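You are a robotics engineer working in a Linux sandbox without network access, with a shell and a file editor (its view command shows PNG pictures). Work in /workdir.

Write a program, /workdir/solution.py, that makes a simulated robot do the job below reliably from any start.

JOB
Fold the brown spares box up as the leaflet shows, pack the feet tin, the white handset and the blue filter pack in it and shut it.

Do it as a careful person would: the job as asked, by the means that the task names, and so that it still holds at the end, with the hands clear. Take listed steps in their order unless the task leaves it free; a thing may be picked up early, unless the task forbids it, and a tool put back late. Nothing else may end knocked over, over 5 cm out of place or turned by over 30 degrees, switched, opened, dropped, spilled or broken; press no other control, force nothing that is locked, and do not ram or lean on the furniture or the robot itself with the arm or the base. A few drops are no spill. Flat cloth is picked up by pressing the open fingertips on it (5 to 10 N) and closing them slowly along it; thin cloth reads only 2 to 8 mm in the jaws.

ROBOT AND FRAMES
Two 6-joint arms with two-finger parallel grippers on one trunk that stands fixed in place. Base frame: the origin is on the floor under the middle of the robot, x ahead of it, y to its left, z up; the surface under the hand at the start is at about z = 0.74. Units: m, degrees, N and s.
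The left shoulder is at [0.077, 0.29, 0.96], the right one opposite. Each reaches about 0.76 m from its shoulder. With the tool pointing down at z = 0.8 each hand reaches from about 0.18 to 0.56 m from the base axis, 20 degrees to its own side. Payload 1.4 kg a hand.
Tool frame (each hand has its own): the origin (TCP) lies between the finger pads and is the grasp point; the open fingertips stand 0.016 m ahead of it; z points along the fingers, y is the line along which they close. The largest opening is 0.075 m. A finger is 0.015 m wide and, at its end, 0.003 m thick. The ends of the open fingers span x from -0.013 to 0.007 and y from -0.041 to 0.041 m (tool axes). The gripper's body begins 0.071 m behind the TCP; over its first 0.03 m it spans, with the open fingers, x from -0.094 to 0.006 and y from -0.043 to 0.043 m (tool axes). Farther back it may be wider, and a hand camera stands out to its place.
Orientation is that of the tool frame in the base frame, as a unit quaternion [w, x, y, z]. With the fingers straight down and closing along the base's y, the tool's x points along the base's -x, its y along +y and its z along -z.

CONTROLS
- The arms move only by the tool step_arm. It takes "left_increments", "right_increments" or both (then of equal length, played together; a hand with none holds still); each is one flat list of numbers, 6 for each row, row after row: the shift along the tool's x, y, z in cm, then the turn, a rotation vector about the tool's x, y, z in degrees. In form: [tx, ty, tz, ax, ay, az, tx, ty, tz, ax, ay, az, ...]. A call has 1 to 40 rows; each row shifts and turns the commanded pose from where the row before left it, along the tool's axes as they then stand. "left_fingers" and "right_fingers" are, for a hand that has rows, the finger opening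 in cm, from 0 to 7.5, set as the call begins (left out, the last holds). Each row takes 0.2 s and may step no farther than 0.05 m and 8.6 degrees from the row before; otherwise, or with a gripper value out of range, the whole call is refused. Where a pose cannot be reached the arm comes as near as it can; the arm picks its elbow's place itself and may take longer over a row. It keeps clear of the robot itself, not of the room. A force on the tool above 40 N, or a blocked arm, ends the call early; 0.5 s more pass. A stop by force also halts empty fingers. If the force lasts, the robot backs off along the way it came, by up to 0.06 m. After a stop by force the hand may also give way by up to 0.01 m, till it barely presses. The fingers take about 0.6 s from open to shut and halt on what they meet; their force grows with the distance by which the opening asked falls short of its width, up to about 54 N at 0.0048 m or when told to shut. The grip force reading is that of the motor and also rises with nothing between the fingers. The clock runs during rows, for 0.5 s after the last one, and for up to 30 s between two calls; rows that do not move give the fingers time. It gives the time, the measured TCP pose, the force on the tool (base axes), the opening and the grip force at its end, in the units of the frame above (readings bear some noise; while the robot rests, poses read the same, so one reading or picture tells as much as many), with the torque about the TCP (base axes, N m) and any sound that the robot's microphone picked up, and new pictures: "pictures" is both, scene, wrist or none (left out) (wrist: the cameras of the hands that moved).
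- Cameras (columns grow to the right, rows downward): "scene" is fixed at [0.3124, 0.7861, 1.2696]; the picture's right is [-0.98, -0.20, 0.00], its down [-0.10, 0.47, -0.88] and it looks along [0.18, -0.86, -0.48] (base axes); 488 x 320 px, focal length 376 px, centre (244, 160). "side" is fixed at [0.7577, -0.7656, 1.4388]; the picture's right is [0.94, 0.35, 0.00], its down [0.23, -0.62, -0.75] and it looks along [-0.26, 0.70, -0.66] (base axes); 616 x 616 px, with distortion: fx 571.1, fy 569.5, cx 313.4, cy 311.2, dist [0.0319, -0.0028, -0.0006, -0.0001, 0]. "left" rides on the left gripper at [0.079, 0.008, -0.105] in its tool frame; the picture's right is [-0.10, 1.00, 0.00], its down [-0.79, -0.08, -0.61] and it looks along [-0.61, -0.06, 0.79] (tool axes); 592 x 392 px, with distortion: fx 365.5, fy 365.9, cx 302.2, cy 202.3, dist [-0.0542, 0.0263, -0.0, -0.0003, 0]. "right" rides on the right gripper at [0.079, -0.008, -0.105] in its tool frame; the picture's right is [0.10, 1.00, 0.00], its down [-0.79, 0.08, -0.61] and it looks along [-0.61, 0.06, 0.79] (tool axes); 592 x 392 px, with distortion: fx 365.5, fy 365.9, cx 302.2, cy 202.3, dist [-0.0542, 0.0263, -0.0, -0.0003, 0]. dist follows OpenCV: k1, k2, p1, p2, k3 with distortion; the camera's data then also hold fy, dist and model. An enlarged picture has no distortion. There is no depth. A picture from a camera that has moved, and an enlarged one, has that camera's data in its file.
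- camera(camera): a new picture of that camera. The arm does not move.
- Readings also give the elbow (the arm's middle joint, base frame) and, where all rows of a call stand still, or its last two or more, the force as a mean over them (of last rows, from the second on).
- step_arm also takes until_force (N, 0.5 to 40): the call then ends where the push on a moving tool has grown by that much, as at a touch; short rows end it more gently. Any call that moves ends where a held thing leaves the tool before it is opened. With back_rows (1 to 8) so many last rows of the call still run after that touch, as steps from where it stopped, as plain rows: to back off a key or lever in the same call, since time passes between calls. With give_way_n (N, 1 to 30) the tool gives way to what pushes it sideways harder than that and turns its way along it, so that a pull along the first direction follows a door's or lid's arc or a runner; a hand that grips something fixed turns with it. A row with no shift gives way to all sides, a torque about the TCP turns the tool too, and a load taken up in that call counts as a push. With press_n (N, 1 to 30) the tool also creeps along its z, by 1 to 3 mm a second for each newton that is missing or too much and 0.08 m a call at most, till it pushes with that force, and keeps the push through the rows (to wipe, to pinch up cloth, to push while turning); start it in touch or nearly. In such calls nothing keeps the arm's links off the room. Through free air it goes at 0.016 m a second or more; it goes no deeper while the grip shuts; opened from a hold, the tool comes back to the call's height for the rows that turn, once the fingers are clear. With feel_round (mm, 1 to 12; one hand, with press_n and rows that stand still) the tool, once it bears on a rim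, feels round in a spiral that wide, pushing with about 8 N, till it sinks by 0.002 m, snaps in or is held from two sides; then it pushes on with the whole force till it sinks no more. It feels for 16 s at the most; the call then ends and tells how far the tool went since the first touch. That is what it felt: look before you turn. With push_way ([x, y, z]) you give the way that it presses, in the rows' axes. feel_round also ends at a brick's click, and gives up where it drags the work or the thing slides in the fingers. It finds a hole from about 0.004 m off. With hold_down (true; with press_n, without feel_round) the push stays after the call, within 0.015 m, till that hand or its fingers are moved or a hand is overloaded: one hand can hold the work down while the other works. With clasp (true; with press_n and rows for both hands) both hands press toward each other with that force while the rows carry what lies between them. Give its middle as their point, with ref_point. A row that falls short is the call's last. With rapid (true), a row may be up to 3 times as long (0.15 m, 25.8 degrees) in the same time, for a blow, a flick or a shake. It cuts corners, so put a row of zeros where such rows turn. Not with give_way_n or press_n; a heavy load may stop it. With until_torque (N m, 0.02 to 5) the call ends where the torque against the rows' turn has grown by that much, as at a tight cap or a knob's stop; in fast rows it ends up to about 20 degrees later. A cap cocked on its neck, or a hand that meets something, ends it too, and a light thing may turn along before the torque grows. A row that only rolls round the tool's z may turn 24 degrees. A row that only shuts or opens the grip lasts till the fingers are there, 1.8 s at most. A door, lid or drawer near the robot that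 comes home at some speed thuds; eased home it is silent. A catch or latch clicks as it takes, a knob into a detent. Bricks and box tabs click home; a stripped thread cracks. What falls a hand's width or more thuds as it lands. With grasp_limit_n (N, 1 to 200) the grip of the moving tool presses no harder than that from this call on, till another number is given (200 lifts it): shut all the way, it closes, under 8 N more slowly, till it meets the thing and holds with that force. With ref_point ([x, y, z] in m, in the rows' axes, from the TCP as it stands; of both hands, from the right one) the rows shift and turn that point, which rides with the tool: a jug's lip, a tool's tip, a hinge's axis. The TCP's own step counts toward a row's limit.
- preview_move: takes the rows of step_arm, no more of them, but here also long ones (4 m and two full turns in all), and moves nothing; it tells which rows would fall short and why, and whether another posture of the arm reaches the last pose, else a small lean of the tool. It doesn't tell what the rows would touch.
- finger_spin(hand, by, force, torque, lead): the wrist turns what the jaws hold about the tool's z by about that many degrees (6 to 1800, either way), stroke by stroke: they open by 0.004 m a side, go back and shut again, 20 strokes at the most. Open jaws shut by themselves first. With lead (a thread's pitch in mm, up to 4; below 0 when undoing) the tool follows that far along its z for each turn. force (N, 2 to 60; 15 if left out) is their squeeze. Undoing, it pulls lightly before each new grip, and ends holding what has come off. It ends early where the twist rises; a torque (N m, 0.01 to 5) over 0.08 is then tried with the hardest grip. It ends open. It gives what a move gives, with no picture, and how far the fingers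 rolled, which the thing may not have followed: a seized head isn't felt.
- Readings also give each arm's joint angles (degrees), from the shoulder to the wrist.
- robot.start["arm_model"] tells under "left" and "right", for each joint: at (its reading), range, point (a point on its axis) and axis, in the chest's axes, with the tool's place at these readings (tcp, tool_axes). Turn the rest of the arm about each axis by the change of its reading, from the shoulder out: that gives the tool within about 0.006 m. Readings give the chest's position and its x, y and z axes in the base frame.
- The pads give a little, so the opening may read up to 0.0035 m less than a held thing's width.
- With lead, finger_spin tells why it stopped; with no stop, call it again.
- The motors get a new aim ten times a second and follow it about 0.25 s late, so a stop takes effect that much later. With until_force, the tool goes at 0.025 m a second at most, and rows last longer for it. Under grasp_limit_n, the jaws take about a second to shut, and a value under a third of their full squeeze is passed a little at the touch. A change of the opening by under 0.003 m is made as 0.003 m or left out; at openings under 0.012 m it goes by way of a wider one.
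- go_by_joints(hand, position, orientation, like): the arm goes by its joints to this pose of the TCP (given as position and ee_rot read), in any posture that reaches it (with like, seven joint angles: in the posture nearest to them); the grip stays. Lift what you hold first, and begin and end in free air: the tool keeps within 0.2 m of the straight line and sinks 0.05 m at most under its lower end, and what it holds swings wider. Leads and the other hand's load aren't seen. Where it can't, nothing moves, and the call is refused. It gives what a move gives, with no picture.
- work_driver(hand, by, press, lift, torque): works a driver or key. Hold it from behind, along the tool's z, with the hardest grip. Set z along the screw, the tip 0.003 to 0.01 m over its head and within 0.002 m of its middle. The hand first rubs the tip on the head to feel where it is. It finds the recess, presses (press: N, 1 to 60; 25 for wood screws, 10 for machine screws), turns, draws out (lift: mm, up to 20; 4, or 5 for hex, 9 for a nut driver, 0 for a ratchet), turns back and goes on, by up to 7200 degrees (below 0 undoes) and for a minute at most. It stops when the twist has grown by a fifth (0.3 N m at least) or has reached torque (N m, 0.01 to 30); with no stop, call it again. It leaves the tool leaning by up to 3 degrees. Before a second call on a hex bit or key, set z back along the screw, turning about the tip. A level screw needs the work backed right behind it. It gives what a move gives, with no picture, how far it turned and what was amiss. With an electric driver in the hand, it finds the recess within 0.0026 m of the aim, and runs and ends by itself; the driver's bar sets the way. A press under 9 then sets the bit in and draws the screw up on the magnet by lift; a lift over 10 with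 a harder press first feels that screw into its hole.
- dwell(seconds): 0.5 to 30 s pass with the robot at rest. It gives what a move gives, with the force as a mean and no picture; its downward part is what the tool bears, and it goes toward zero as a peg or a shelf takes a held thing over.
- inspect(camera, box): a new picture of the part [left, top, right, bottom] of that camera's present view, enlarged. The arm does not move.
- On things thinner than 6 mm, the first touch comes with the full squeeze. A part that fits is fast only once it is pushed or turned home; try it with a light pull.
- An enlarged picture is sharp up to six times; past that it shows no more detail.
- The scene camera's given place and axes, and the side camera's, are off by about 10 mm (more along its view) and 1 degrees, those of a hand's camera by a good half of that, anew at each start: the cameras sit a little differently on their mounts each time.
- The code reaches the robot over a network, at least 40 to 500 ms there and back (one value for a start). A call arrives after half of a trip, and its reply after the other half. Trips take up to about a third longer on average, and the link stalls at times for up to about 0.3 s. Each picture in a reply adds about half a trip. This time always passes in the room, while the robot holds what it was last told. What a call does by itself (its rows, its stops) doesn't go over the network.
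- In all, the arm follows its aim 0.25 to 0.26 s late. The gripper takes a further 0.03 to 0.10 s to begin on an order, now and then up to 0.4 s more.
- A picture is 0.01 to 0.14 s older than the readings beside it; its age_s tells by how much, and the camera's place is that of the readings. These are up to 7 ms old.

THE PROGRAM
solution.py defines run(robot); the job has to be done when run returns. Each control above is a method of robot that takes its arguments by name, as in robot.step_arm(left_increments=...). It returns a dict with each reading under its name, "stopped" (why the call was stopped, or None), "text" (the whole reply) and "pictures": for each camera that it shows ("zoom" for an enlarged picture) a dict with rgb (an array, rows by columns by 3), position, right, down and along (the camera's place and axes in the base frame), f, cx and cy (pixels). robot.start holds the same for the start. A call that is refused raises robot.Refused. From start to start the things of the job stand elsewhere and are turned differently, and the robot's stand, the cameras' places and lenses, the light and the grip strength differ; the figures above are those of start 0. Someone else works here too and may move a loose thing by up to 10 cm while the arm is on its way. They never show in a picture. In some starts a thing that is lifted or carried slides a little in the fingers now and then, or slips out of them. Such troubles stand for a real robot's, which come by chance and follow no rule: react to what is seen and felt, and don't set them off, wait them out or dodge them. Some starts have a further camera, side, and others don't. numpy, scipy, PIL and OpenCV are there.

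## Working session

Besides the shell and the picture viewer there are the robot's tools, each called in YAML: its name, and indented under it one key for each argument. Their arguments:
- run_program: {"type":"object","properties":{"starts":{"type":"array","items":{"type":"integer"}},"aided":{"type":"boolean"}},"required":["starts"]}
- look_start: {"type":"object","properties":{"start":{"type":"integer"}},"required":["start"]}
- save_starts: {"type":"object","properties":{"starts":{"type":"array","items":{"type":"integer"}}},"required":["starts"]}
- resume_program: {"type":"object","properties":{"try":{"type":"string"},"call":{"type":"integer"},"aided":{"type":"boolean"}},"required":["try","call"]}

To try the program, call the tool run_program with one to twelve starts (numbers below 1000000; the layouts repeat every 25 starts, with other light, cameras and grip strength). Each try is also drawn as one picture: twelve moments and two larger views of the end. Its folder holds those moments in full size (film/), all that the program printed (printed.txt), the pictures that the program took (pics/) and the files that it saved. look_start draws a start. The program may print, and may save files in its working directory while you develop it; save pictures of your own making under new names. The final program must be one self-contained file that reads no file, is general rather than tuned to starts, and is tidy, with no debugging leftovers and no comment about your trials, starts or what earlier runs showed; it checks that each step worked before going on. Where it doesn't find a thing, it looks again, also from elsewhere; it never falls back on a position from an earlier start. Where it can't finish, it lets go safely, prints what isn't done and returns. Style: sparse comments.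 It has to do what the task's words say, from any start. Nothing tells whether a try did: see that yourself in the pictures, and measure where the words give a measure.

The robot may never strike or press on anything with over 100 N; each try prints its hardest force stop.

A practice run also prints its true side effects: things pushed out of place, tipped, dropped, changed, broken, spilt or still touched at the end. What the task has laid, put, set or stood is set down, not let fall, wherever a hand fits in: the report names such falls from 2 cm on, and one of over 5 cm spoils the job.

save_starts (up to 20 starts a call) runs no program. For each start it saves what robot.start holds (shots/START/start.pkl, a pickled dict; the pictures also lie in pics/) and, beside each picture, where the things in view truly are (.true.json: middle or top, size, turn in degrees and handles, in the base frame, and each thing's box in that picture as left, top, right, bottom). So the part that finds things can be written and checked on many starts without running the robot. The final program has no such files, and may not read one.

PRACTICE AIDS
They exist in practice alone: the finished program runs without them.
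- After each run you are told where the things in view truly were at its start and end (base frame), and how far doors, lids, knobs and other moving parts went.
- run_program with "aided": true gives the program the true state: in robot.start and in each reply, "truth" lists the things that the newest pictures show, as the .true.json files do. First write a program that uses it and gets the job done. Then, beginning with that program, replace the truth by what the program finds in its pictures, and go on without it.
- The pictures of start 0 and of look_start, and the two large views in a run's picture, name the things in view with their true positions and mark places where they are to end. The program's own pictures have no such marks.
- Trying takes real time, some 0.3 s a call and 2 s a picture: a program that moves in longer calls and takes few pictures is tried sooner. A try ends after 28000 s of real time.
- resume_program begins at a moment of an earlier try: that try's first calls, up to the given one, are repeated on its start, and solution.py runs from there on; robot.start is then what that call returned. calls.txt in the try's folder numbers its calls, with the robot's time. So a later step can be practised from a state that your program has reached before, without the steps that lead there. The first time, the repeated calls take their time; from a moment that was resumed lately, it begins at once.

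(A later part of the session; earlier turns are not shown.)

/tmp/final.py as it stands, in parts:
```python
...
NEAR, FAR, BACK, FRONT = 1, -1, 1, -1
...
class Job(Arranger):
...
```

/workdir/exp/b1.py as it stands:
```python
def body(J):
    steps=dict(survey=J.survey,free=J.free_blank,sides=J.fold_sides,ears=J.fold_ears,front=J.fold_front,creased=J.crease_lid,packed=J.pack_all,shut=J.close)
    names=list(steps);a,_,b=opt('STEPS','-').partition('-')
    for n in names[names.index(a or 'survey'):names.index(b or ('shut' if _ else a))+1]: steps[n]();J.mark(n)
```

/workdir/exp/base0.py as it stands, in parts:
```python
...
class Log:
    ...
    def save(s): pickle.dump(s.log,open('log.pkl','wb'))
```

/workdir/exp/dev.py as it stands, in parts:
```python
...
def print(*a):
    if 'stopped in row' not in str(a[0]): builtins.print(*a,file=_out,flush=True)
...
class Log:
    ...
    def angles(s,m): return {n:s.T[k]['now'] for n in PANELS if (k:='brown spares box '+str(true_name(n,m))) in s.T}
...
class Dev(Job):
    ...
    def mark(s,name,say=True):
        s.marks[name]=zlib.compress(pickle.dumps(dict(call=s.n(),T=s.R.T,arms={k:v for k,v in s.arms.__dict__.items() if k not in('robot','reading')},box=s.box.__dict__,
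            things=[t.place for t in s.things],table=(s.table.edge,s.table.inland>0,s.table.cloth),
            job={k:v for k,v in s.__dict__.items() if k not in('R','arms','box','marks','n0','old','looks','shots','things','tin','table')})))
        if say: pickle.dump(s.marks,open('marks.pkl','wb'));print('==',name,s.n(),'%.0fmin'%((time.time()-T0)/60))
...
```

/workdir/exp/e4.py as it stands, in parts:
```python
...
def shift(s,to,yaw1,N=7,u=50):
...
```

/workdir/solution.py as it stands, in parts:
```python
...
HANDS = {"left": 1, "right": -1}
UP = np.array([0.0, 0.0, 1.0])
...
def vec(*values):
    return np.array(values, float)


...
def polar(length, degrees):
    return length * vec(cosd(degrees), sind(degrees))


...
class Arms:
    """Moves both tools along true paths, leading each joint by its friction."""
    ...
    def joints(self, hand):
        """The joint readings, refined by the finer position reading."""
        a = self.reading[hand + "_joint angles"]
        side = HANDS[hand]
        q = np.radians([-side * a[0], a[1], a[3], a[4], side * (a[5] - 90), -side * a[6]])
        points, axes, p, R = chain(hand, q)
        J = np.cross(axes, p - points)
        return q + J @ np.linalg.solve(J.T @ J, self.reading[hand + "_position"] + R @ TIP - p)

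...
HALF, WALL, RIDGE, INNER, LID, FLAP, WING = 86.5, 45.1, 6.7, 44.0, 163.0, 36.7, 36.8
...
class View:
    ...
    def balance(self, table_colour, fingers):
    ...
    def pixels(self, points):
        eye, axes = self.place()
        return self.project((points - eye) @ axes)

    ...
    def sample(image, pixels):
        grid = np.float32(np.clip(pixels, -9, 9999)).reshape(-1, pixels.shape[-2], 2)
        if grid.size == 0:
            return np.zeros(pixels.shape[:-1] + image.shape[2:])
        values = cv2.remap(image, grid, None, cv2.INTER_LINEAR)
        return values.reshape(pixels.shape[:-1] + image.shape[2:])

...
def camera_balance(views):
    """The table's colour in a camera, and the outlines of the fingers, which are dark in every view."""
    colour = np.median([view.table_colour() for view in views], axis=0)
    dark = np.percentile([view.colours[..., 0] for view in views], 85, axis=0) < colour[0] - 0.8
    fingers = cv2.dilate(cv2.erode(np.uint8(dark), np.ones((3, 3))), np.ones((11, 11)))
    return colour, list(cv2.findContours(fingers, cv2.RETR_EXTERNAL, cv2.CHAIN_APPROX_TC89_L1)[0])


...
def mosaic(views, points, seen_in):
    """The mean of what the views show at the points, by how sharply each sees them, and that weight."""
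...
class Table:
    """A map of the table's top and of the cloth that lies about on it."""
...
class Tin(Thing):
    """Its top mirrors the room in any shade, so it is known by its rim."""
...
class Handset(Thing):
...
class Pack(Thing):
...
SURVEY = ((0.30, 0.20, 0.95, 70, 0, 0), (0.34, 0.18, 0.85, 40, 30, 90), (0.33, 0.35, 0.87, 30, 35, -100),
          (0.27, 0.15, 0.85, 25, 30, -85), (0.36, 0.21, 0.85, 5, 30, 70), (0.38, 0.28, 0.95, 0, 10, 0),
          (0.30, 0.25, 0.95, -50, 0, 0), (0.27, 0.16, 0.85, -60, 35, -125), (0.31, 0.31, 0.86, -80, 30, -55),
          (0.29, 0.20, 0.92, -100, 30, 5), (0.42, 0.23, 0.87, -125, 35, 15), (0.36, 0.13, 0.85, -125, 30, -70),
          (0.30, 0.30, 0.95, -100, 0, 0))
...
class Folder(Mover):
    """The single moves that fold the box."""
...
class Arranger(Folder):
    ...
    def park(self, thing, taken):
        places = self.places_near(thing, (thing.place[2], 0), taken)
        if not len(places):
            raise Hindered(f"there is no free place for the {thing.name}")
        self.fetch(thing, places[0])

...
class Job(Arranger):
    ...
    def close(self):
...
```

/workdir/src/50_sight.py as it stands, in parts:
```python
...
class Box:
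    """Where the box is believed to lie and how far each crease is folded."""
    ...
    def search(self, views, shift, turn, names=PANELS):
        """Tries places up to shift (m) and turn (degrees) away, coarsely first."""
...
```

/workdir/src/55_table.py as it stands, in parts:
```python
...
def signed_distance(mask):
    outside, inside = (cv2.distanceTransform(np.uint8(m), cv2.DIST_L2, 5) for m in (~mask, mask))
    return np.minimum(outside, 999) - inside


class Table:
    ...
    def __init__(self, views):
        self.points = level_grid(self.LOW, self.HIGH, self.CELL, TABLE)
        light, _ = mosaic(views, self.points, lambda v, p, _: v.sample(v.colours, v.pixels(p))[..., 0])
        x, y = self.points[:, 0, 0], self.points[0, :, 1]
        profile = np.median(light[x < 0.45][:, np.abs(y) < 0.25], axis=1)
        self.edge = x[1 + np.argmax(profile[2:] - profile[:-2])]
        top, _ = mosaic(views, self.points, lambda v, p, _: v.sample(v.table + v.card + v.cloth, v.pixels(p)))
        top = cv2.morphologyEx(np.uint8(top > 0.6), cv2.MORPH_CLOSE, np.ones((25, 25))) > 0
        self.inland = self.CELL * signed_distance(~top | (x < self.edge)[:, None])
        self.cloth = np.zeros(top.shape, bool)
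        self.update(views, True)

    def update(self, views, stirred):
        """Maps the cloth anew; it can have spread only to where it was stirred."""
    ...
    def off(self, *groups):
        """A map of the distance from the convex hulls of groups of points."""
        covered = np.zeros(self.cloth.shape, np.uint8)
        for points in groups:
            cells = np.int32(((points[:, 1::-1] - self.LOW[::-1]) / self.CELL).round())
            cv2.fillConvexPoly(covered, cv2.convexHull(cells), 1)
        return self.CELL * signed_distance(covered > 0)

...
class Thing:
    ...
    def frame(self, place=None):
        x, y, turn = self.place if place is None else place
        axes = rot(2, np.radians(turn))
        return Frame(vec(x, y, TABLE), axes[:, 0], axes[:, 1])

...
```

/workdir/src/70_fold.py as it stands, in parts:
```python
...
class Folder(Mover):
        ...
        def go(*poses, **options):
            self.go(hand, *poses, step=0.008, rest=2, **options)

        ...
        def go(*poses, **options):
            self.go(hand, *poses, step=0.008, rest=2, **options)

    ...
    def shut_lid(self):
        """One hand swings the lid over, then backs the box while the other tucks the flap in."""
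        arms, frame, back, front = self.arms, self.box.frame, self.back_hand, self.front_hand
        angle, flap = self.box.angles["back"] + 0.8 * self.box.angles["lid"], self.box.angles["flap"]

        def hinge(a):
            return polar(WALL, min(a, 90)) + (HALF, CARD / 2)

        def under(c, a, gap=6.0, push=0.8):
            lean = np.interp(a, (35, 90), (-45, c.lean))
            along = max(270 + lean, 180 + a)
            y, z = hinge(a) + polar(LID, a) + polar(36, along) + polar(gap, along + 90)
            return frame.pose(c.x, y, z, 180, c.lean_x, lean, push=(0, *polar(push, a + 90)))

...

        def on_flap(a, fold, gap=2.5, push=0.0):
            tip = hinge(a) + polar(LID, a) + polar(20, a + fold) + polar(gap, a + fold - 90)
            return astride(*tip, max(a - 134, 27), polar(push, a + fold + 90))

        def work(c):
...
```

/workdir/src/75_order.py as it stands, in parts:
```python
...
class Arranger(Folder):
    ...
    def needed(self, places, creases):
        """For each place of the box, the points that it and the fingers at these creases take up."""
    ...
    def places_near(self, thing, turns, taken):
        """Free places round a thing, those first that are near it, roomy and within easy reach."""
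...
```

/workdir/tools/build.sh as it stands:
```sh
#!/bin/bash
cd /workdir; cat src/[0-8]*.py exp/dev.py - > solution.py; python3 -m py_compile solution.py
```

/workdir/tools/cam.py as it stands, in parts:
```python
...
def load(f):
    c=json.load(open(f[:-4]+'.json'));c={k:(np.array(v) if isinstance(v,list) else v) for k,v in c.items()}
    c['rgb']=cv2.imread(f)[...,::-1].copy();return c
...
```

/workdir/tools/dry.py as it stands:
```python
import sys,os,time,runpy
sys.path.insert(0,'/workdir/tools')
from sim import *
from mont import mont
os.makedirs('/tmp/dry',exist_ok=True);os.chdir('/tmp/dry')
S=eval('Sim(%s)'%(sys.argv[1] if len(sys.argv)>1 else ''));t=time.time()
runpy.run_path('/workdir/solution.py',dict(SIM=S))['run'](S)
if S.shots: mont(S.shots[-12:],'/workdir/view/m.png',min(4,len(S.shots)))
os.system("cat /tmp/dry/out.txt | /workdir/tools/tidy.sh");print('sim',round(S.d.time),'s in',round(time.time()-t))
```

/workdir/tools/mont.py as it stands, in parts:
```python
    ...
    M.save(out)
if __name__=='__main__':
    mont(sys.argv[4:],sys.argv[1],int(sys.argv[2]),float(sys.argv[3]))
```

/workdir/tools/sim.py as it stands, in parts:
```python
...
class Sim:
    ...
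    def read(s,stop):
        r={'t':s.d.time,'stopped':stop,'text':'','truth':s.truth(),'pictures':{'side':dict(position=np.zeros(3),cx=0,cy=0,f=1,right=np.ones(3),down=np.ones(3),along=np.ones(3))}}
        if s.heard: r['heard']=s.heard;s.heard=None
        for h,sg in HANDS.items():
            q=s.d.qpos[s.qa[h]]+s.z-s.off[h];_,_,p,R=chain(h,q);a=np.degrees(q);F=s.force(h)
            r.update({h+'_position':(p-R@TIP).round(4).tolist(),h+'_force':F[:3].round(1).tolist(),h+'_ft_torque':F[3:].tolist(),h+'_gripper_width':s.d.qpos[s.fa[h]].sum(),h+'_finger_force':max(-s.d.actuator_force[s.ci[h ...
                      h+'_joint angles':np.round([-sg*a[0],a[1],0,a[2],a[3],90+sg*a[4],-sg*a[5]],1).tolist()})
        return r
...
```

```bash
cd /workdir; export OMP_NUM_THREADS=1; grep -n "def camera_balance" -A22 src/*.py | cut -d- -f3-; cat > /tmp/tab.py <<'E'
import json,glob,sys
from PIL import Image
exec(open('/workdir/solution.py').read())
class FV(View):
    def __init__(s,f):
        j=json.load(open(f[:-3]+'json'));s.hand='left' if 'left' in f else 'right'
        s.P=(np.array(j['position']),np.column_stack([j[k] for k in('right','down','along')]))
        s.focal=vec(j['f'],j['fy']);s.centre=vec(j['cx'],j['cy'])-.5;s.lens=j['dist']
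        rgb=np.array(Image.open(f).convert('RGB'));s.rgb=rgb
        red, green, blue = np.log(cv2.GaussianBlur(np.float32(rgb), (0, 0), 0.8) + 6).T
        s.colours = np.stack([(red + green + blue) / 3, red - blue, 2 * green - red - blue]).T.copy()
    def place(s,cal=None): return s.P
def views(run):
    fs=sorted(f for f in glob.glob(f'/workdir/runs/{run}/pics/*.png') if ('left' in f or 'right' in f) and 0<int(f.split('/')[-1].split('_')[0])<=2*len(SURVEY)+4)
    n=sorted({int(f.split('/')[-1].split('_')[0]) for f in fs})[:len(SURVEY)]
    V=[FV(f) for f in fs if int(f.split('/')[-1].split('_')[0]) in n]
    for h in HANDS:
        b=camera_balance([v for v in V if v.hand==h])
        for v in V:
            if v.hand==h: v.balance(*b)
    return V
if __name__=='__main__':
  out=[]
  for run in sys.argv[1:]:
    V=views(run);T=Table(V)
    im=np.stack([mosaic(V,T.points,lambda v,p,_:v.sample(np.float32(v.rgb[...,c]),v.pixels(p)))[0] for c in range(3)],-1).clip(0,255).astype(np.uint8).copy()
    for lev,c in((0,(255,0,0)),(0.02,(0,255,0))):
        cv2.drawContours(im,cv2.findContours(np.uint8(T.inland>lev),cv2.RETR_LIST,cv2.CHAIN_APPROX_NONE)[0],-1,c,1)
    for y in np.arange(-.6,.6,.1): cv2.putText(im,'%d'%round(y*10),(int((y+.65)/.003)-4,10),0,.35,(255,255,0))
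    cv2.putText(im,run,(5,245),0,.4,(255,255,0));out.append(im);print(run,len(V),T.edge)
  while len(out)%3: out.append(0*im)
  Image.fromarray(np.vstack([np.hstack(out[i:i+3]) for i in range(0,len(out),3)])).save('/tmp/c.png')
E
time python3 /tmp/tab.py 072_start170 072_start185 071_start155 071_start160 072_start171 072_start165; grep -n "^SURVEY" -A5 src/*.py
```

```text
src/50_sight.py:124:def camera_balance(views):
    """The table's colour in a camera, and the outlines of the fingers, which are dark in every view."""
    colour = np.median([view.table_colour() for view in views], axis=0)
    dark = np.percentile([view.colours[..., 0] for view in views], 85, axis=0) < colour[0] - 0.8
    fingers = cv2.dilate(cv2.erode(np.uint8(dark), np.ones((3, 3))), np.ones((11, 11)))
    return colour, list(cv2.findContours(fingers, cv2.RETR_EXTERNAL, cv2.CHAIN_APPROX_TC89_L1)[0])


VIEW_NOISE = np.diag([0.0003 ** 2] * 3 + [0.001 ** 2] * 3)


class Box:
    """Where the box is believed to lie and how far each crease is folded."""

    def __init__(self):
        self.place, self.mirror = vec(0.42, 0.0, 0.0), 1
        self.angles = dict.fromkeys(PANELS, 0.0)

    @property
    def frame(self):
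        return box_frame(*self.place, self.mirror)

    def rim(self):
072_start170 26 0.14800000000000002
072_start185 26 0.136
071_start155 26 0.21400000000000002
071_start160 26 0.14200000000000002
072_start171 26 0.277
072_start165 26 0.226
src/60_work.py:6:SURVEY = ((0.30, 0.20, 0.95, 70, 0, 0), (0.34, 0.18, 0.85, 40, 30, 90), (0.33, 0.35, 0.87, 30, 35, -100),
src/60_work.py-7-          (0.27, 0.15, 0.85, 25, 30, -85), (0.36, 0.21, 0.85, 5, 30, 70), (0.38, 0.28, 0.95, 0, 10, 0),
src/60_work.py-8-          (0.30, 0.25, 0.95, -50, 0, 0), (0.27, 0.16, 0.85, -60, 35, -125), (0.31, 0.31, 0.86, -80, 30, -55),
src/60_work.py-9-          (0.29, 0.20, 0.92, -100, 30, 5), (0.42, 0.23, 0.87, -125, 35, 15), (0.36, 0.13, 0.85, -125, 30, -70),
src/60_work.py-10-          (0.30, 0.30, 0.95, -100, 0, 0))
src/60_work.py-11-# Spots that the left camera searches for a thing; those of the right one lie opposite.
real	0m17.560s
user	0m14.453s
sys	0m1.563s
```

View /tmp/c.png

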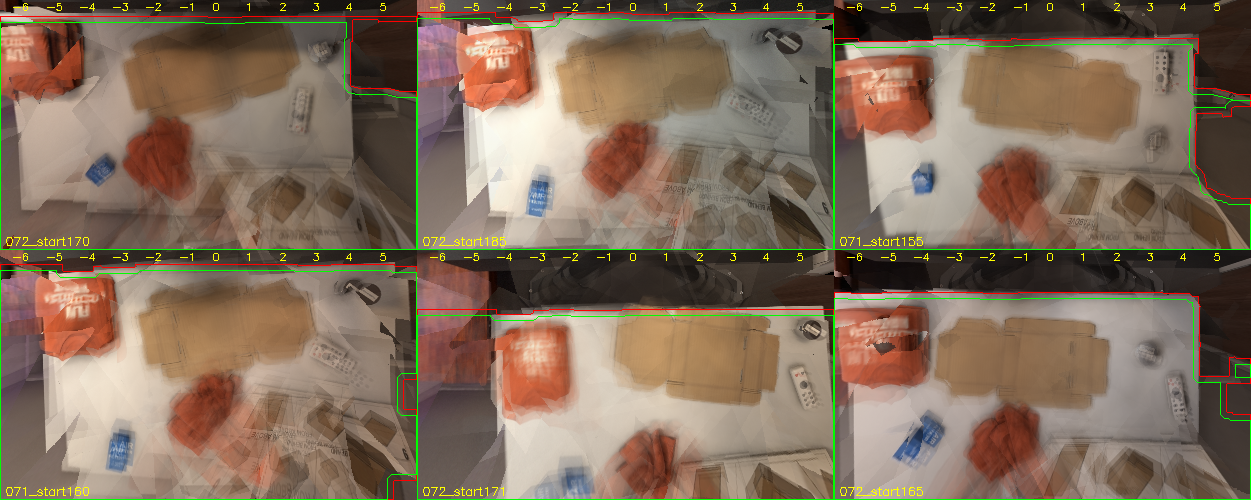

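```bash
cd /workdir; export OMP_NUM_THREADS=1; python3 - <<'E'
p='src/55_table.py'; s=open(p).read()
a='''        self.edge = x[1 + np.argmax(profile[2:] - profile[:-2])]
'''
b=a+'''        rises = np.median((light[:, 8:] - light[:, :-8])[(x > self.edge + 0.015) & (x < 0.58)], axis=0)
        right, left = (y[4 + np.argmax(-k * rises * (k * y[4:-4] > 0.36))] for k in (-1, 1))
'''
assert s.count(a)==1; s=s.replace(a,b)
a='signed_distance(~top | (x < self.edge)[:, None])'
assert s.count(a)==1; s=s.replace(a,'signed_distance(~top | (x < self.edge)[:, None] | (y < right) | (y > left))')
open(p,'w').write(s)
p='src/70_fold.py'; s=open(p).read()
a='''        def on_flap(a, fold, gap=2.5, push=0.0):
            tip = hinge(a) + polar(LID, a) + polar(20, a + fold) + polar(gap, a + fold - 90)
'''
b='''        def on_flap(a, fold, gap=2.5, push=0.0):
            a, gap = max(a, min(over - 2, 168)), gap - deeper * min(push / 4, 1)
            tip = hinge(a) + polar(LID, a) + polar(20, a + fold) + polar(gap, a + fold - 90)
'''
assert s.count(a)==1; s=s.replace(a,b)
a='''        angle, flap = self.box.angles["back"] + 0.8 * self.box.angles["lid"], self.box.angles["flap"]
'''
b=a+'''        over = self.box.angles["back"] + self.box.angles["lid"]
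        deeper = min(2 + 4 * self.retries, 13) if over > 140 else 0
'''
assert s.count(a)==1; s=s.replace(a,b)
a='''backs the box while the other tucks the flap in."""
'''
b='''backs the box while the other tucks the flap in.

        A flap that has come to stand on the front wall is pushed in deeper at each new try.
        """
'''
assert s.count(a)==1; s=s.replace(a,b)
open(p,'w').write(s)
E
grep -n "inland" src/*.py; grep -n "retries" src/60_work.py; cat src/*.py > solution.py; cp solution.py /tmp/sol_new.py; sed -i 's#/workdir/solution.py#/tmp/sol_new.py#' /tmp/tab.py
(python3 /tmp/tab.py 072_start170 072_start185 071_start155 071_start160 072_start171 072_start165 072_start161 072_start162 072_start163 072_start164 072_start166 072_start167 > /tmp/tab.txt 2>&1 &)
(echo "LIMIT=72"; cat exp/b1.py; cat <<'E'
def body(J):
    for f in (J.survey,J.free_blank,J.fold_sides,J.fold_ears,J.fold_front,J.crease_lid,J.pack_all): f()
    real=J.shut_lid; go=J.arms.move
    def shifted(paths,**o):
        f=J.front_hand
        if f in paths and J.retries<9 and np.linalg.norm(paths[f][-1][0][:2]-J.tin.place[:2])>0.02:
            paths=dict(paths);paths[f]=[(w[0]-0.011*J.box.frame.axes[:,1]-0.002*UP,*w[1:]) for w in paths[f]]
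        return go(paths,**o)
    def shut_lid():
        J.arms.move=shifted
        print('TRY',J.retries,{k:round(J.box.angles[k]) for k in ('back','lid','flap')})
        try: real()
        finally: del J.arms.move
    J.shut_lid=shut_lid
    J.close();J.mark('shut')
E
) | tools/build.sh; timeout 150 python3 tools/dry.py "box=(.40,.10,-180),mu=(.8,.5,1)" 2>&1 | tail -22; cat src/*.py > solution.py; cat /tmp/tab.txt
```

```text
src/55_table.py:49:        self.inland = self.CELL * signed_distance(~top | (x < self.edge)[:, None] | (y < right) | (y > left))
src/55_table.py:111:        covered = np.float32(np.minimum(weight / 0.03, 1) * (table.at(table.inland, points) > -0.012))
src/75_order.py:109:        room = np.minimum.reduce([table.inland, table.off_cloth, table.off(*taken, *others)])
33:        self.balances, self.retries, self.wariness = {}, 0, 0
587 folding > at=395,116,-88.3 wN=92 
607 folding > at=395,114,-88.3 flap=13 
624 folding > at=395,112,-88.3 flap=32 eFb=87 
624 folding > wF=84 
647 fetch > tin=425,137,-147 
 plan carry left lean=-40 tilt=6 0 0 along=4 180 room=-14
665 fetch > eNb=91 hand=532,290,-161 
676 fetch > hand=396,67,-179 
 plan carry right lean=40 tilt=6 0 180 along=-5 0 room=-7
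695 fetch > pack=529,-387,-98 
706 fetch > pack=350,138,93 
eback (most recent call last):
 File "/workdir/solution.py", line 2309, in run
 File "/workdir/solution.py", line 2333, in body
 File "/workdir/solution.py", line 2182, in close
 File "/workdir/solution.py", line 2069, in repeat
 File "/workdir/solution.py", line 2279, in attempt
 File "/workdir/solution.py", line 2238, in mark
AttributeError: Can't get local object 'body.<locals>.shut_lid'

end 01:44 01:46 724 cpu 99 at=395,112,-88.3 front=90 ridge=90 inner=90 flap=32 sN=89 wN=92 eNf=90 eNb=91 sF=89 wF=84 eFf=90 eFb=87
sim 1269 s in 102
072_start170 26 0.14800000000000002
072_start185 26 0.136
071_start155 26 0.21400000000000002
071_start160 26 0.14200000000000002
072_start171 26 0.277
072_start165 26 0.226
072_start161 26 0.274
072_start162 26 0.22
072_start163 26 0.271
072_start164 26 0.271
072_start166 26 0.325
072_start167 26 0.175
```

View /tmp/c.png

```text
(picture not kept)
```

```bash
cd /workdir; export OMP_NUM_THREADS=1; python3 - <<'E'
p='src/55_table.py'; s=open(p).read()
i=s.index('        rises = np.median'); j=s.index('        top, _ = mosaic')
s=s[:i]+'''        red, _ = mosaic(views, self.points, lambda v, p, _: v.sample(v.colours, v.pixels(p)) @ (1, 0.5, -1 / 6))
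        rises = np.median((red[:, 8:] - red[:, :-8])[(x > self.edge + 0.015) & (x < 0.58)], axis=0)
        right, left = (y[4 + np.argmax(-k * rises * (k * y[4:-4] > 0.36))] for k in (-1, 1))
        self.off_ends = np.broadcast_to(np.minimum(y - right, left - y), red.shape)
'''+s[j:]
a='signed_distance(~top | (x < self.edge)[:, None] | (y < right) | (y > left))'
assert s.count(a)==1; s=s.replace(a,'signed_distance(~top | (x < self.edge)[:, None])')
open(p,'w').write(s)
p='src/75_order.py'; s=open(p).read()
a='[table.inland, table.off_cloth, table.off(*taken, *others)]'
assert s.count(a)==1; s=s.replace(a,'[table.inland, table.off_ends, table.off_cloth, table.off(*taken, *others)]')
open(p,'w').write(s)
E
cat src/*.py > /tmp/sol_new.py; sed -i 's/np.uint8(T.inland>lev)/np.uint8(np.minimum(T.inland,T.off_ends)>lev)/' /tmp/tab.py
grep -n "inland" exp/dev.py tools/dry.py
(python3 /tmp/tab.py 072_start170 072_start185 071_start155 071_start152 072_start171 072_start165 072_start161 072_start168 072_start163 072_start169 072_start166 072_start167 > /tmp/tab.txt 2>&1 &)
(echo "LIMIT=72"; cat exp/b1.py; cat <<'E'
_shut=Folder.shut_lid; _move=Arms.move
def _shifted_shut(J):
    def shifted(arms,paths,**o):
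        f=J.front_hand
        if f in paths and np.linalg.norm(paths[f][-1][0][:2]-J.tin.place[:2])>0.02:
            paths=dict(paths);paths[f]=[(w[0]-0.011*J.box.frame.axes[:,1]-0.002*UP,*w[1:]) for w in paths[f]]
        return _move(arms,paths,**o)
    Arms.move=shifted
    print('TRY',J.retries,{k:round(J.box.angles[k]) for k in ('back','lid','flap')})
    try: _shut(J)
    finally: Arms.move=_move
Folder.shut_lid=_shifted_shut
E
) | tools/build.sh; timeout 150 python3 tools/dry.py "box=(.40,.10,-180),mu=(.8,.5,1)" 2>&1 | tail -16; cat src/*.py > solution.py; tail -3 /tmp/tab.txt
```

```text
exp/dev.py:52:        t.inland=t.CELL*signed_distance(~top);t.cloth=cloth;t.update([],False)
exp/dev.py:56:            things=[t.place for t in s.things],table=(s.table.edge,s.table.inland>0,s.table.cloth),
== survey 0 0min
== free 0 0min
4 tin=399,305,0 hand=643,59,-153 pack=663,-431,-68
ine 2070, in repeat
 File "/workdir/solution.py", line 2011, in settle
 File "/workdir/solution.py", line 2284, in attempt
 File "/workdir/solution.py", line 1929, in attempt
 File "/workdir/solution.py", line 2060, in park
 File "/workdir/solution.py", line 2031, in places_near
 File "/workdir/solution.py", line 2023, in room_round
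AttributeError: 'Table' object has no attribute 'off_ends'

end 02:07 02:07 4 cpu 1 at=400,100,-90.0
sim 7 s in 1
```

View /tmp/c.png

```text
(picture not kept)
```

```bash
cd /workdir; export OMP_NUM_THREADS=1; python3 - <<'E'
s=open('/workdir/exp/b1.py').read()
open('/tmp/shift.py','w').write("LIMIT=72\n"+s+'''
Table.__getattr__=lambda s,n: s.inland if n=='off_ends' else object.__getattribute__(s,n)
_shut=Folder.shut_lid; _move=Arms.move
def _shifted_shut(J):
    def shifted(arms,paths,**o):
        f=J.front_hand
        if f in paths and np.linalg.norm(paths[f][-1][0][:2]-J.tin.place[:2])>0.02:
            paths=dict(paths);paths[f]=[(w[0]-0.011*J.box.frame.axes[:,1]-0.002*UP,*w[1:]) for w in paths[f]]
        return _move(arms,paths,**o)
    Arms.move=shifted
    print('TRY',J.retries,{k:round(J.box.angles[k]) for k in ('back','lid','flap')})
    try: _shut(J)
    finally: Arms.move=_move
Folder.shut_lid=_shifted_shut
''')
E
tools/build.sh < /tmp/shift.py; (timeout 170 python3 tools/dry.py "box=(.40,.10,-180),mu=(.8,.5,1)" > /tmp/dry.txt 2>&1 &); sleep 3; printf 'def run(robot):\n    return\n' > solution.py; cat /tmp/tab.txt | tail -3
```

```text
(no output)
```

resume_program:
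  try: "072_start171"
  call: 1

```text
start 171: the program ran to its end; ended at 1 s after 0 calls; force stops 0; side effects: none; picture: runs/073_start171/film.png
truly, at the start (base frame, m): brown spares box middle [0.415, 0.247, 0.741], turned 172.0 degrees; feet tin middle [0.342, 0.509, 0.752], turned 56.0 degrees; brown spares box inside top [0.415, 0.245, 0.743], turned 172.0 degrees; white handset middle [0.505, 0.494, 0.748], turned 107.0 degrees; blue filter pack middle [0.751, -0.213, 0.75], turned -173.0 degrees; brown spares box right lid wing middle [0.286, 0.047, 0.741], turned to 0.0 degrees (shut 90.0, open 0.0); brown spares box right side middle [0.307, 0.263, 0.741], turned to 0.0 degrees (shut 90.0, open 0.0); brown spares box right front ear middle [0.324, 0.373, 0.741], turned to -0.0 degrees (shut 90.0, open 0.0); brown spares box lid middle [0.384, 0.036, 0.741], turned to -0.0 degrees (shut 90.0, open 0.0); brown spares box lid flap middle [0.37, -0.063, 0.741], turned to 0.0 degrees (shut 90.0, open 0.0); brown spares box right back ear middle [0.292, 0.155, 0.741], turned to 0.0 degrees (shut 90.0, open 0.0); brown spares box back wall middle [0.399, 0.138, 0.741], turned to -0.0 degrees (shut 90.0, open 0.0); brown spares box front wall middle [0.431, 0.355, 0.741], turned to -0.0 degrees (shut 90.0, open 0.0); brown spares box wall top middle [0.435, 0.38, 0.741], turned to 0.0 degrees (shut 90.0, open 0.0); brown spares box inner wall middle [0.439, 0.405, 0.741], turned to 0.0 degrees (shut 90.0, open 0.0); brown spares box left lid wing middle [0.482, 0.018, 0.741], turned to 0.0 degrees (shut 90.0, open 0.0)
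truly, at the end (base frame, m): brown spares box middle [0.415, 0.247, 0.741], turned 172.0 degrees; feet tin middle [0.342, 0.509, 0.752], turned 56.0 degrees; brown spares box inside top [0.415, 0.245, 0.743], turned 172.0 degrees; white handset middle [0.505, 0.494, 0.748], turned 107.0 degrees; blue filter pack middle [0.751, -0.213, 0.75], turned -173.0 degrees; brown spares box right lid wing middle [0.286, 0.047, 0.741], turned to 0.0 degrees (shut 90.0, open 0.0); brown spares box right side middle [0.307, 0.263, 0.741], turned to 0.0 degrees (shut 90.0, open 0.0); brown spares box right front ear middle [0.324, 0.373, 0.741], turned to -0.0 degrees (shut 90.0, open 0.0); brown spares box lid middle [0.384, 0.036, 0.741], turned to -0.0 degrees (shut 90.0, open 0.0); brown spares box lid flap middle [0.37, -0.063, 0.741], turned to 0.0 degrees (shut 90.0, open 0.0); brown spares box right back ear middle [0.292, 0.155, 0.741], turned to 0.0 degrees (shut 90.0, open 0.0); brown spares box back wall middle [0.399, 0.138, 0.741], turned to -0.0 degrees (shut 90.0, open 0.0); brown spares box front wall middle [0.431, 0.355, 0.741], turned to -0.0 degrees (shut 90.0, open 0.0); brown spares box wall top middle [0.435, 0.38, 0.741], turned to 0.0 degrees (shut 90.0, open 0.0); brown spares box inner wall middle [0.439, 0.405, 0.741], turned to 0.0 degrees (shut 90.0, open 0.0); brown spares box left lid wing middle [0.482, 0.018, 0.741], turned to 0.0 degrees (shut 90.0, open 0.0)
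truly, parts that move: brown spares box right lid wing turns from 90 (shut) to 0 (open) degrees: 0 at the start, 0 to 0 on the way, 0 at the end; brown spares box right side turns from 90 (shut) to 0 (open) degrees: 0 at the start, 0 to 0 on the way, 0 at the end; brown spares box right front ear turns from 90 (shut) to 0 (open) degrees: -0 at the start, -0 to -0 on the way, -0 at the end; brown spares box lid turns from 90 (shut) to 0 (open) degrees: -0 at the start, -0 to -0 on the way, -0 at the end; brown spares box lid flap turns from 90 (shut) to 0 (open) degrees: 0 at the start, 0 to 0 on the way, 0 at the end; brown spares box right back ear turns from 90 (shut) to 0 (open) degrees: 0 at the start, 0 to 0 on the way, 0 at the end; brown spares box back wall turns from 90 (shut) to 0 (open) degrees: -0 at the start, -0 to -0 on the way, -0 at the end; brown spares box front wall turns from 90 (shut) to 0 (open) degrees: -0 at the start, -0 to -0 on the way, -0 at the end
```

```bash
cd /workdir; cat src/*.py > solution.py; while pgrep -f tab.py >/dev/null && [ $SECONDS -lt 50 ]; do sleep 1; [ $(wc -l < /tmp/tab.txt) -ge 12 ] && break; done; sleep 1; wc -l /tmp/tab.txt
```

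```text
12 /tmp/tab.txt
```

View /tmp/c.png

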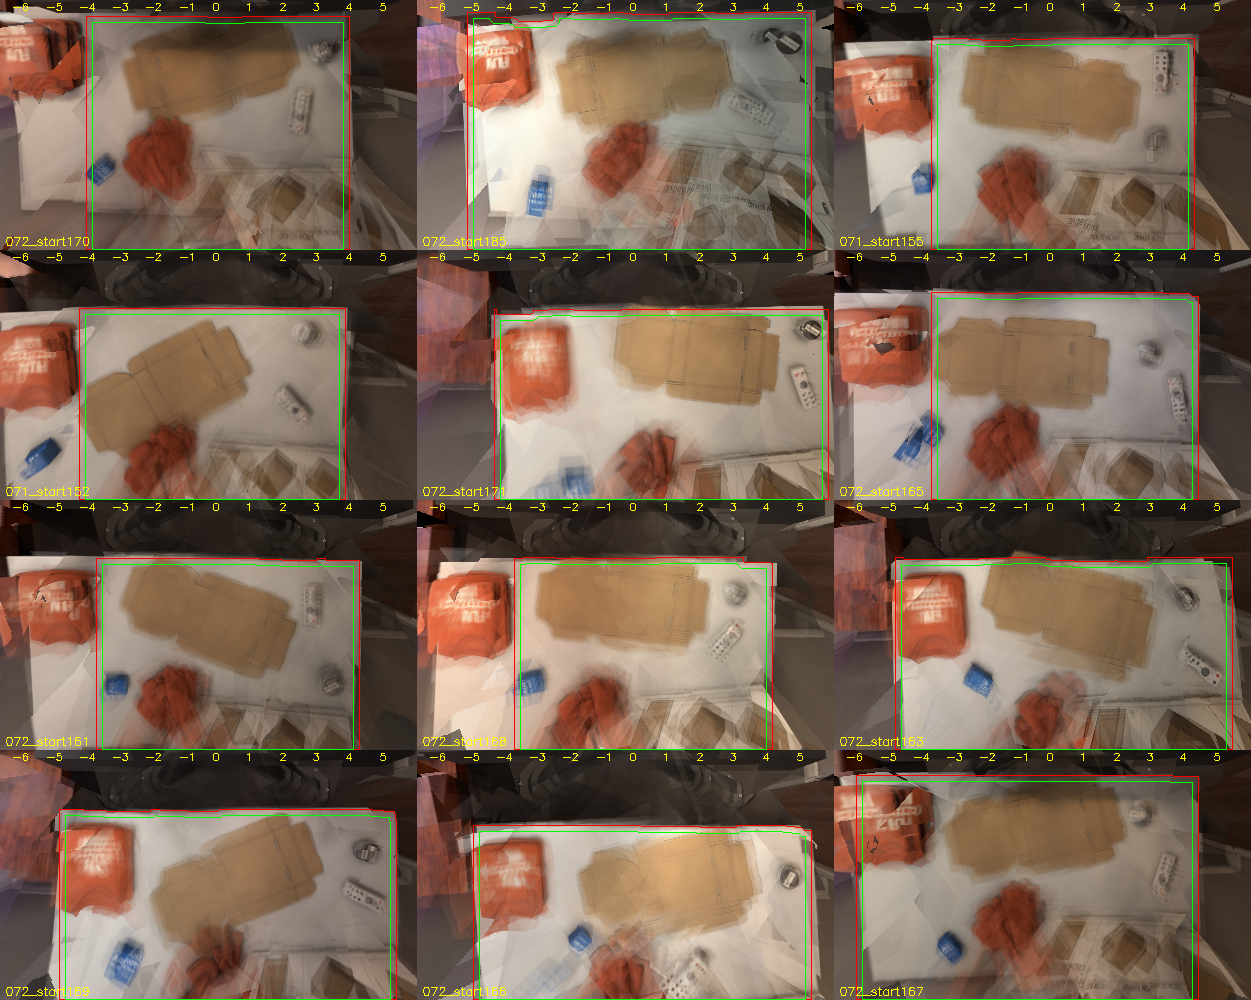

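```bash
cd /workdir; export OMP_NUM_THREADS=1; python3 - <<'E'
p='src/55_table.py'; s=open(p).read()
i=s.index('        red, _ = mosaic'); j=s.index('        top, _ = mosaic')
s=s[:i]+s[j:]
a='''        self.update(views, True)
'''
b=a+'''        rises = np.clip(light[:, 8:] - light[:, :-8], -0.5, 0.5) * (self.off_cloth[:, 4:-4] > 0.025)
        profile = rises[(x > self.edge + 0.015) & (x < self.edge + 0.42)].sum(0)
        right, left = (y[4 + np.argmax(-k * profile * (k * y[4:-4] > 0.36))] for k in (-1, 1))
        self.off_ends = np.broadcast_to(np.minimum(y - right, left - y), top.shape)
'''
assert s.count(a)==1; s=s.replace(a,b)
open(p,'w').write(s)
E
cat src/*.py > /tmp/sol_new.py; python3 /tmp/tab.py 072_start170 072_start185 071_start155 071_start152 072_start171 072_start165 072_start161 072_start168 072_start163 072_start162 072_start166 072_start164 | wc -l; while pgrep -f "tools/dry.py" > /dev/null && [ $SECONDS -lt 100 ] && ! grep -q "^sim " /tmp/dry.txt; do sleep 1; done; tail -14 /tmp/dry.txt
```

```text
12
```

View /tmp/c.png

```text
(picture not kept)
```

```bash
cd /workdir; export OMP_NUM_THREADS=1; tail -14 /tmp/dry.txt; sed -n 24,42p src/60_work.py; cat > /tmp/park.py <<'E'
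__name__='x'
exec(open('/tmp/tab.py').read())
for run,box,mir,tin,hs in (('072_start170',(0.383,-0.109,90),-1,(0.254,0.312,0),(0.418,0.247,-100)),('071_start155',(0.40,-0.10,90),-1,(0.47,0.32,0),(0.30,0.33,0))):
    T=Table(views(run));J=Job.__new__(Job);J.table=T;J.box=Box();J.box.mirror=mir;J.box.place=vec(box[0],box[1],np.radians(box[2]))
    class R:
        start=None
    import re
    src=open('/tmp/sol_new.py').read()
    m=re.search(r'        self\.tin.*?self\.balances',src,re.S); 
    ns=dict(globals(),self=J); import textwrap; exec(textwrap.dedent(m[0].rsplit('\n',1)[0]),ns)
    J.things[0].place=vec(*tin);J.things[1].place=vec(*hs);J.things[2].place=vec(.63,-.35,0)
    way=np.array([J.box.place,J.box.place]);cre=[('side',FAR)]
    taken=[*J.needed(np.linspace(*way,12),()),J.needed(way,cre)[1],J.needed(way,['front','back'])[1]]
    print(run,'left edge',round(float(T.points[0,np.nonzero(T.off_ends[0]>0)[0][-1],1]),3))
    for th in (J.things[1],J.things[0]):
        pl=J.places_near(th,(th.place[2],0),taken);print(th.name,len(pl),pl[:3].round(3).tolist())
        if len(pl): th.place=pl[0]
E
python3 /tmp/park.py
```

```text
== packed 724 2min
724 raise_back_wall > 
724 raise_back_wall > at=392,117,-89.9 back=28 lid=-1 flap=62 wN=91 eNb=90 eFb=88 hand=392,74,177 
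TRY 0 {'back': 28, 'lid': -1, 'flap': 62}
747 _shifted_shut > at=393,116,-90.3 back=40 lid=42 flap=55 eNb=89 wF=86 
TRY 1 {'back': 40, 'lid': 42, 'flap': 55}
776 _shifted_shut > at=365,173,-102.8 front=89 back=86 lid=86 flap=89 wN=89 wF=87 eFb=89 tin=397,166,-159 hand=358,125,169 pack=320,188,79 
TRY 2 {'back': 86, 'lid': 86, 'flap': 89}
 STOP [('shut_lid', 1895)] +810 force limit
shutting the lid: force limit
805 _shifted_shut > front=90 back=87 lid=95 flap=82 wF=88 
== shut 822 2min
end 02:07 02:09 822 cpu 119 at=365,173,-102.8 front=90 ridge=90 inner=90 back=87 lid=95 flap=82 sN=89 wN=89 eNf=90 eNb=89 sF=89 wF=88 eFf=90 eFb=89
sim 1457 s in 120


class Worker:
    """Looks, plans and moves."""

    def __init__(self, robot):
        self.arms, self.box, self.table = Arms(robot), Box(), None
        self.things = self.tin, _, _ = Tin(), Handset(), Pack()
        self.rng = np.random.default_rng(0)
        self.balances, self.retries, self.wariness = {}, 0, 0

    @property
    def front_hand(self):
        return "left" if self.box.mirror > 0 else "right"

    @property
    def back_hand(self):
        return other(self.front_hand)

Traceback (most recent call last):
  File "/tmp/park.py", line 10, in <module>
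    ns=dict(globals(),self=J); import textwrap; exec(textwrap.dedent(m[0].rsplit('\n',1)[0]),ns)
                                                                     ~^^^
TypeError: 'NoneType' object is not subscriptable
```

```bash
cd /workdir; export OMP_NUM_THREADS=1; python3 - <<'E'
s=open('/tmp/park.py').read()
i=s.index('    class R:'); j=s.index('    J.things[0].place=')
open('/tmp/park.py','w').write(s[:i]+'    J.things=J.tin,_,_=Tin(),Handset(),Pack()\n'+s[j:])
E
python3 /tmp/park.py; cat src/*.py > solution.py; python3 -m py_compile solution.py; cp solution.py old/solution_074.py; cp -r src old/src_074; diff old/solution_072.py solution.py
```

```text
072_start170 left edge 0.394
white handset 286 [[0.418, 0.307, 0.0], [0.406, 0.307, 0.0], [0.43, 0.307, 0.0]]
feet tin 184 [[0.302, 0.336, 0.0], [0.302, 0.336, 0.0], [0.302, 0.324, 0.0]]
071_start155 left edge 0.433
white handset 118 [[0.324, 0.33, 0.0], [0.324, 0.33, 0.0], [0.312, 0.354, 0.0]]
feet tin 590 [[0.47, 0.344, 0.0], [0.47, 0.344, 0.0], [0.494, 0.32, 0.0]]
954a955,958
>         rises = np.clip(light[:, 8:] - light[:, :-8], -0.5, 0.5) * (self.off_cloth[:, 4:-4] > 0.025)
>         profile = rises[(x > self.edge + 0.015) & (x < self.edge + 0.42)].sum(0)
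>         right, left = (y[4 + np.argmax(-k * profile * (k * y[4:-4] > 0.36))] for k in (-1, 1))
>         self.off_ends = np.broadcast_to(np.minimum(y - right, left - y), top.shape)
1850c1854,1857
<         """One hand swings the lid over, then backs the box while the other tucks the flap in."""
---
>         """One hand swings the lid over, then backs the box while the other tucks the flap in.
> 
>         A flap that has come to stand on the front wall is pushed in deeper at each new try.
>         """
1852a1860,1861
>         over = self.box.angles["back"] + self.box.angles["lid"]
>         deeper = min(2 + 4 * self.retries, 13) if over > 140 else 0
1874a1884
>             a, gap = max(a, min(over - 2, 168)), gap - deeper * min(push / 4, 1)
2013c2023
<         room = np.minimum.reduce([table.inland, table.off_cloth, table.off(*taken, *others)])
---
>         room = np.minimum.reduce([table.inland, table.off_ends, table.off_cloth, table.off(*taken, *others)])
```

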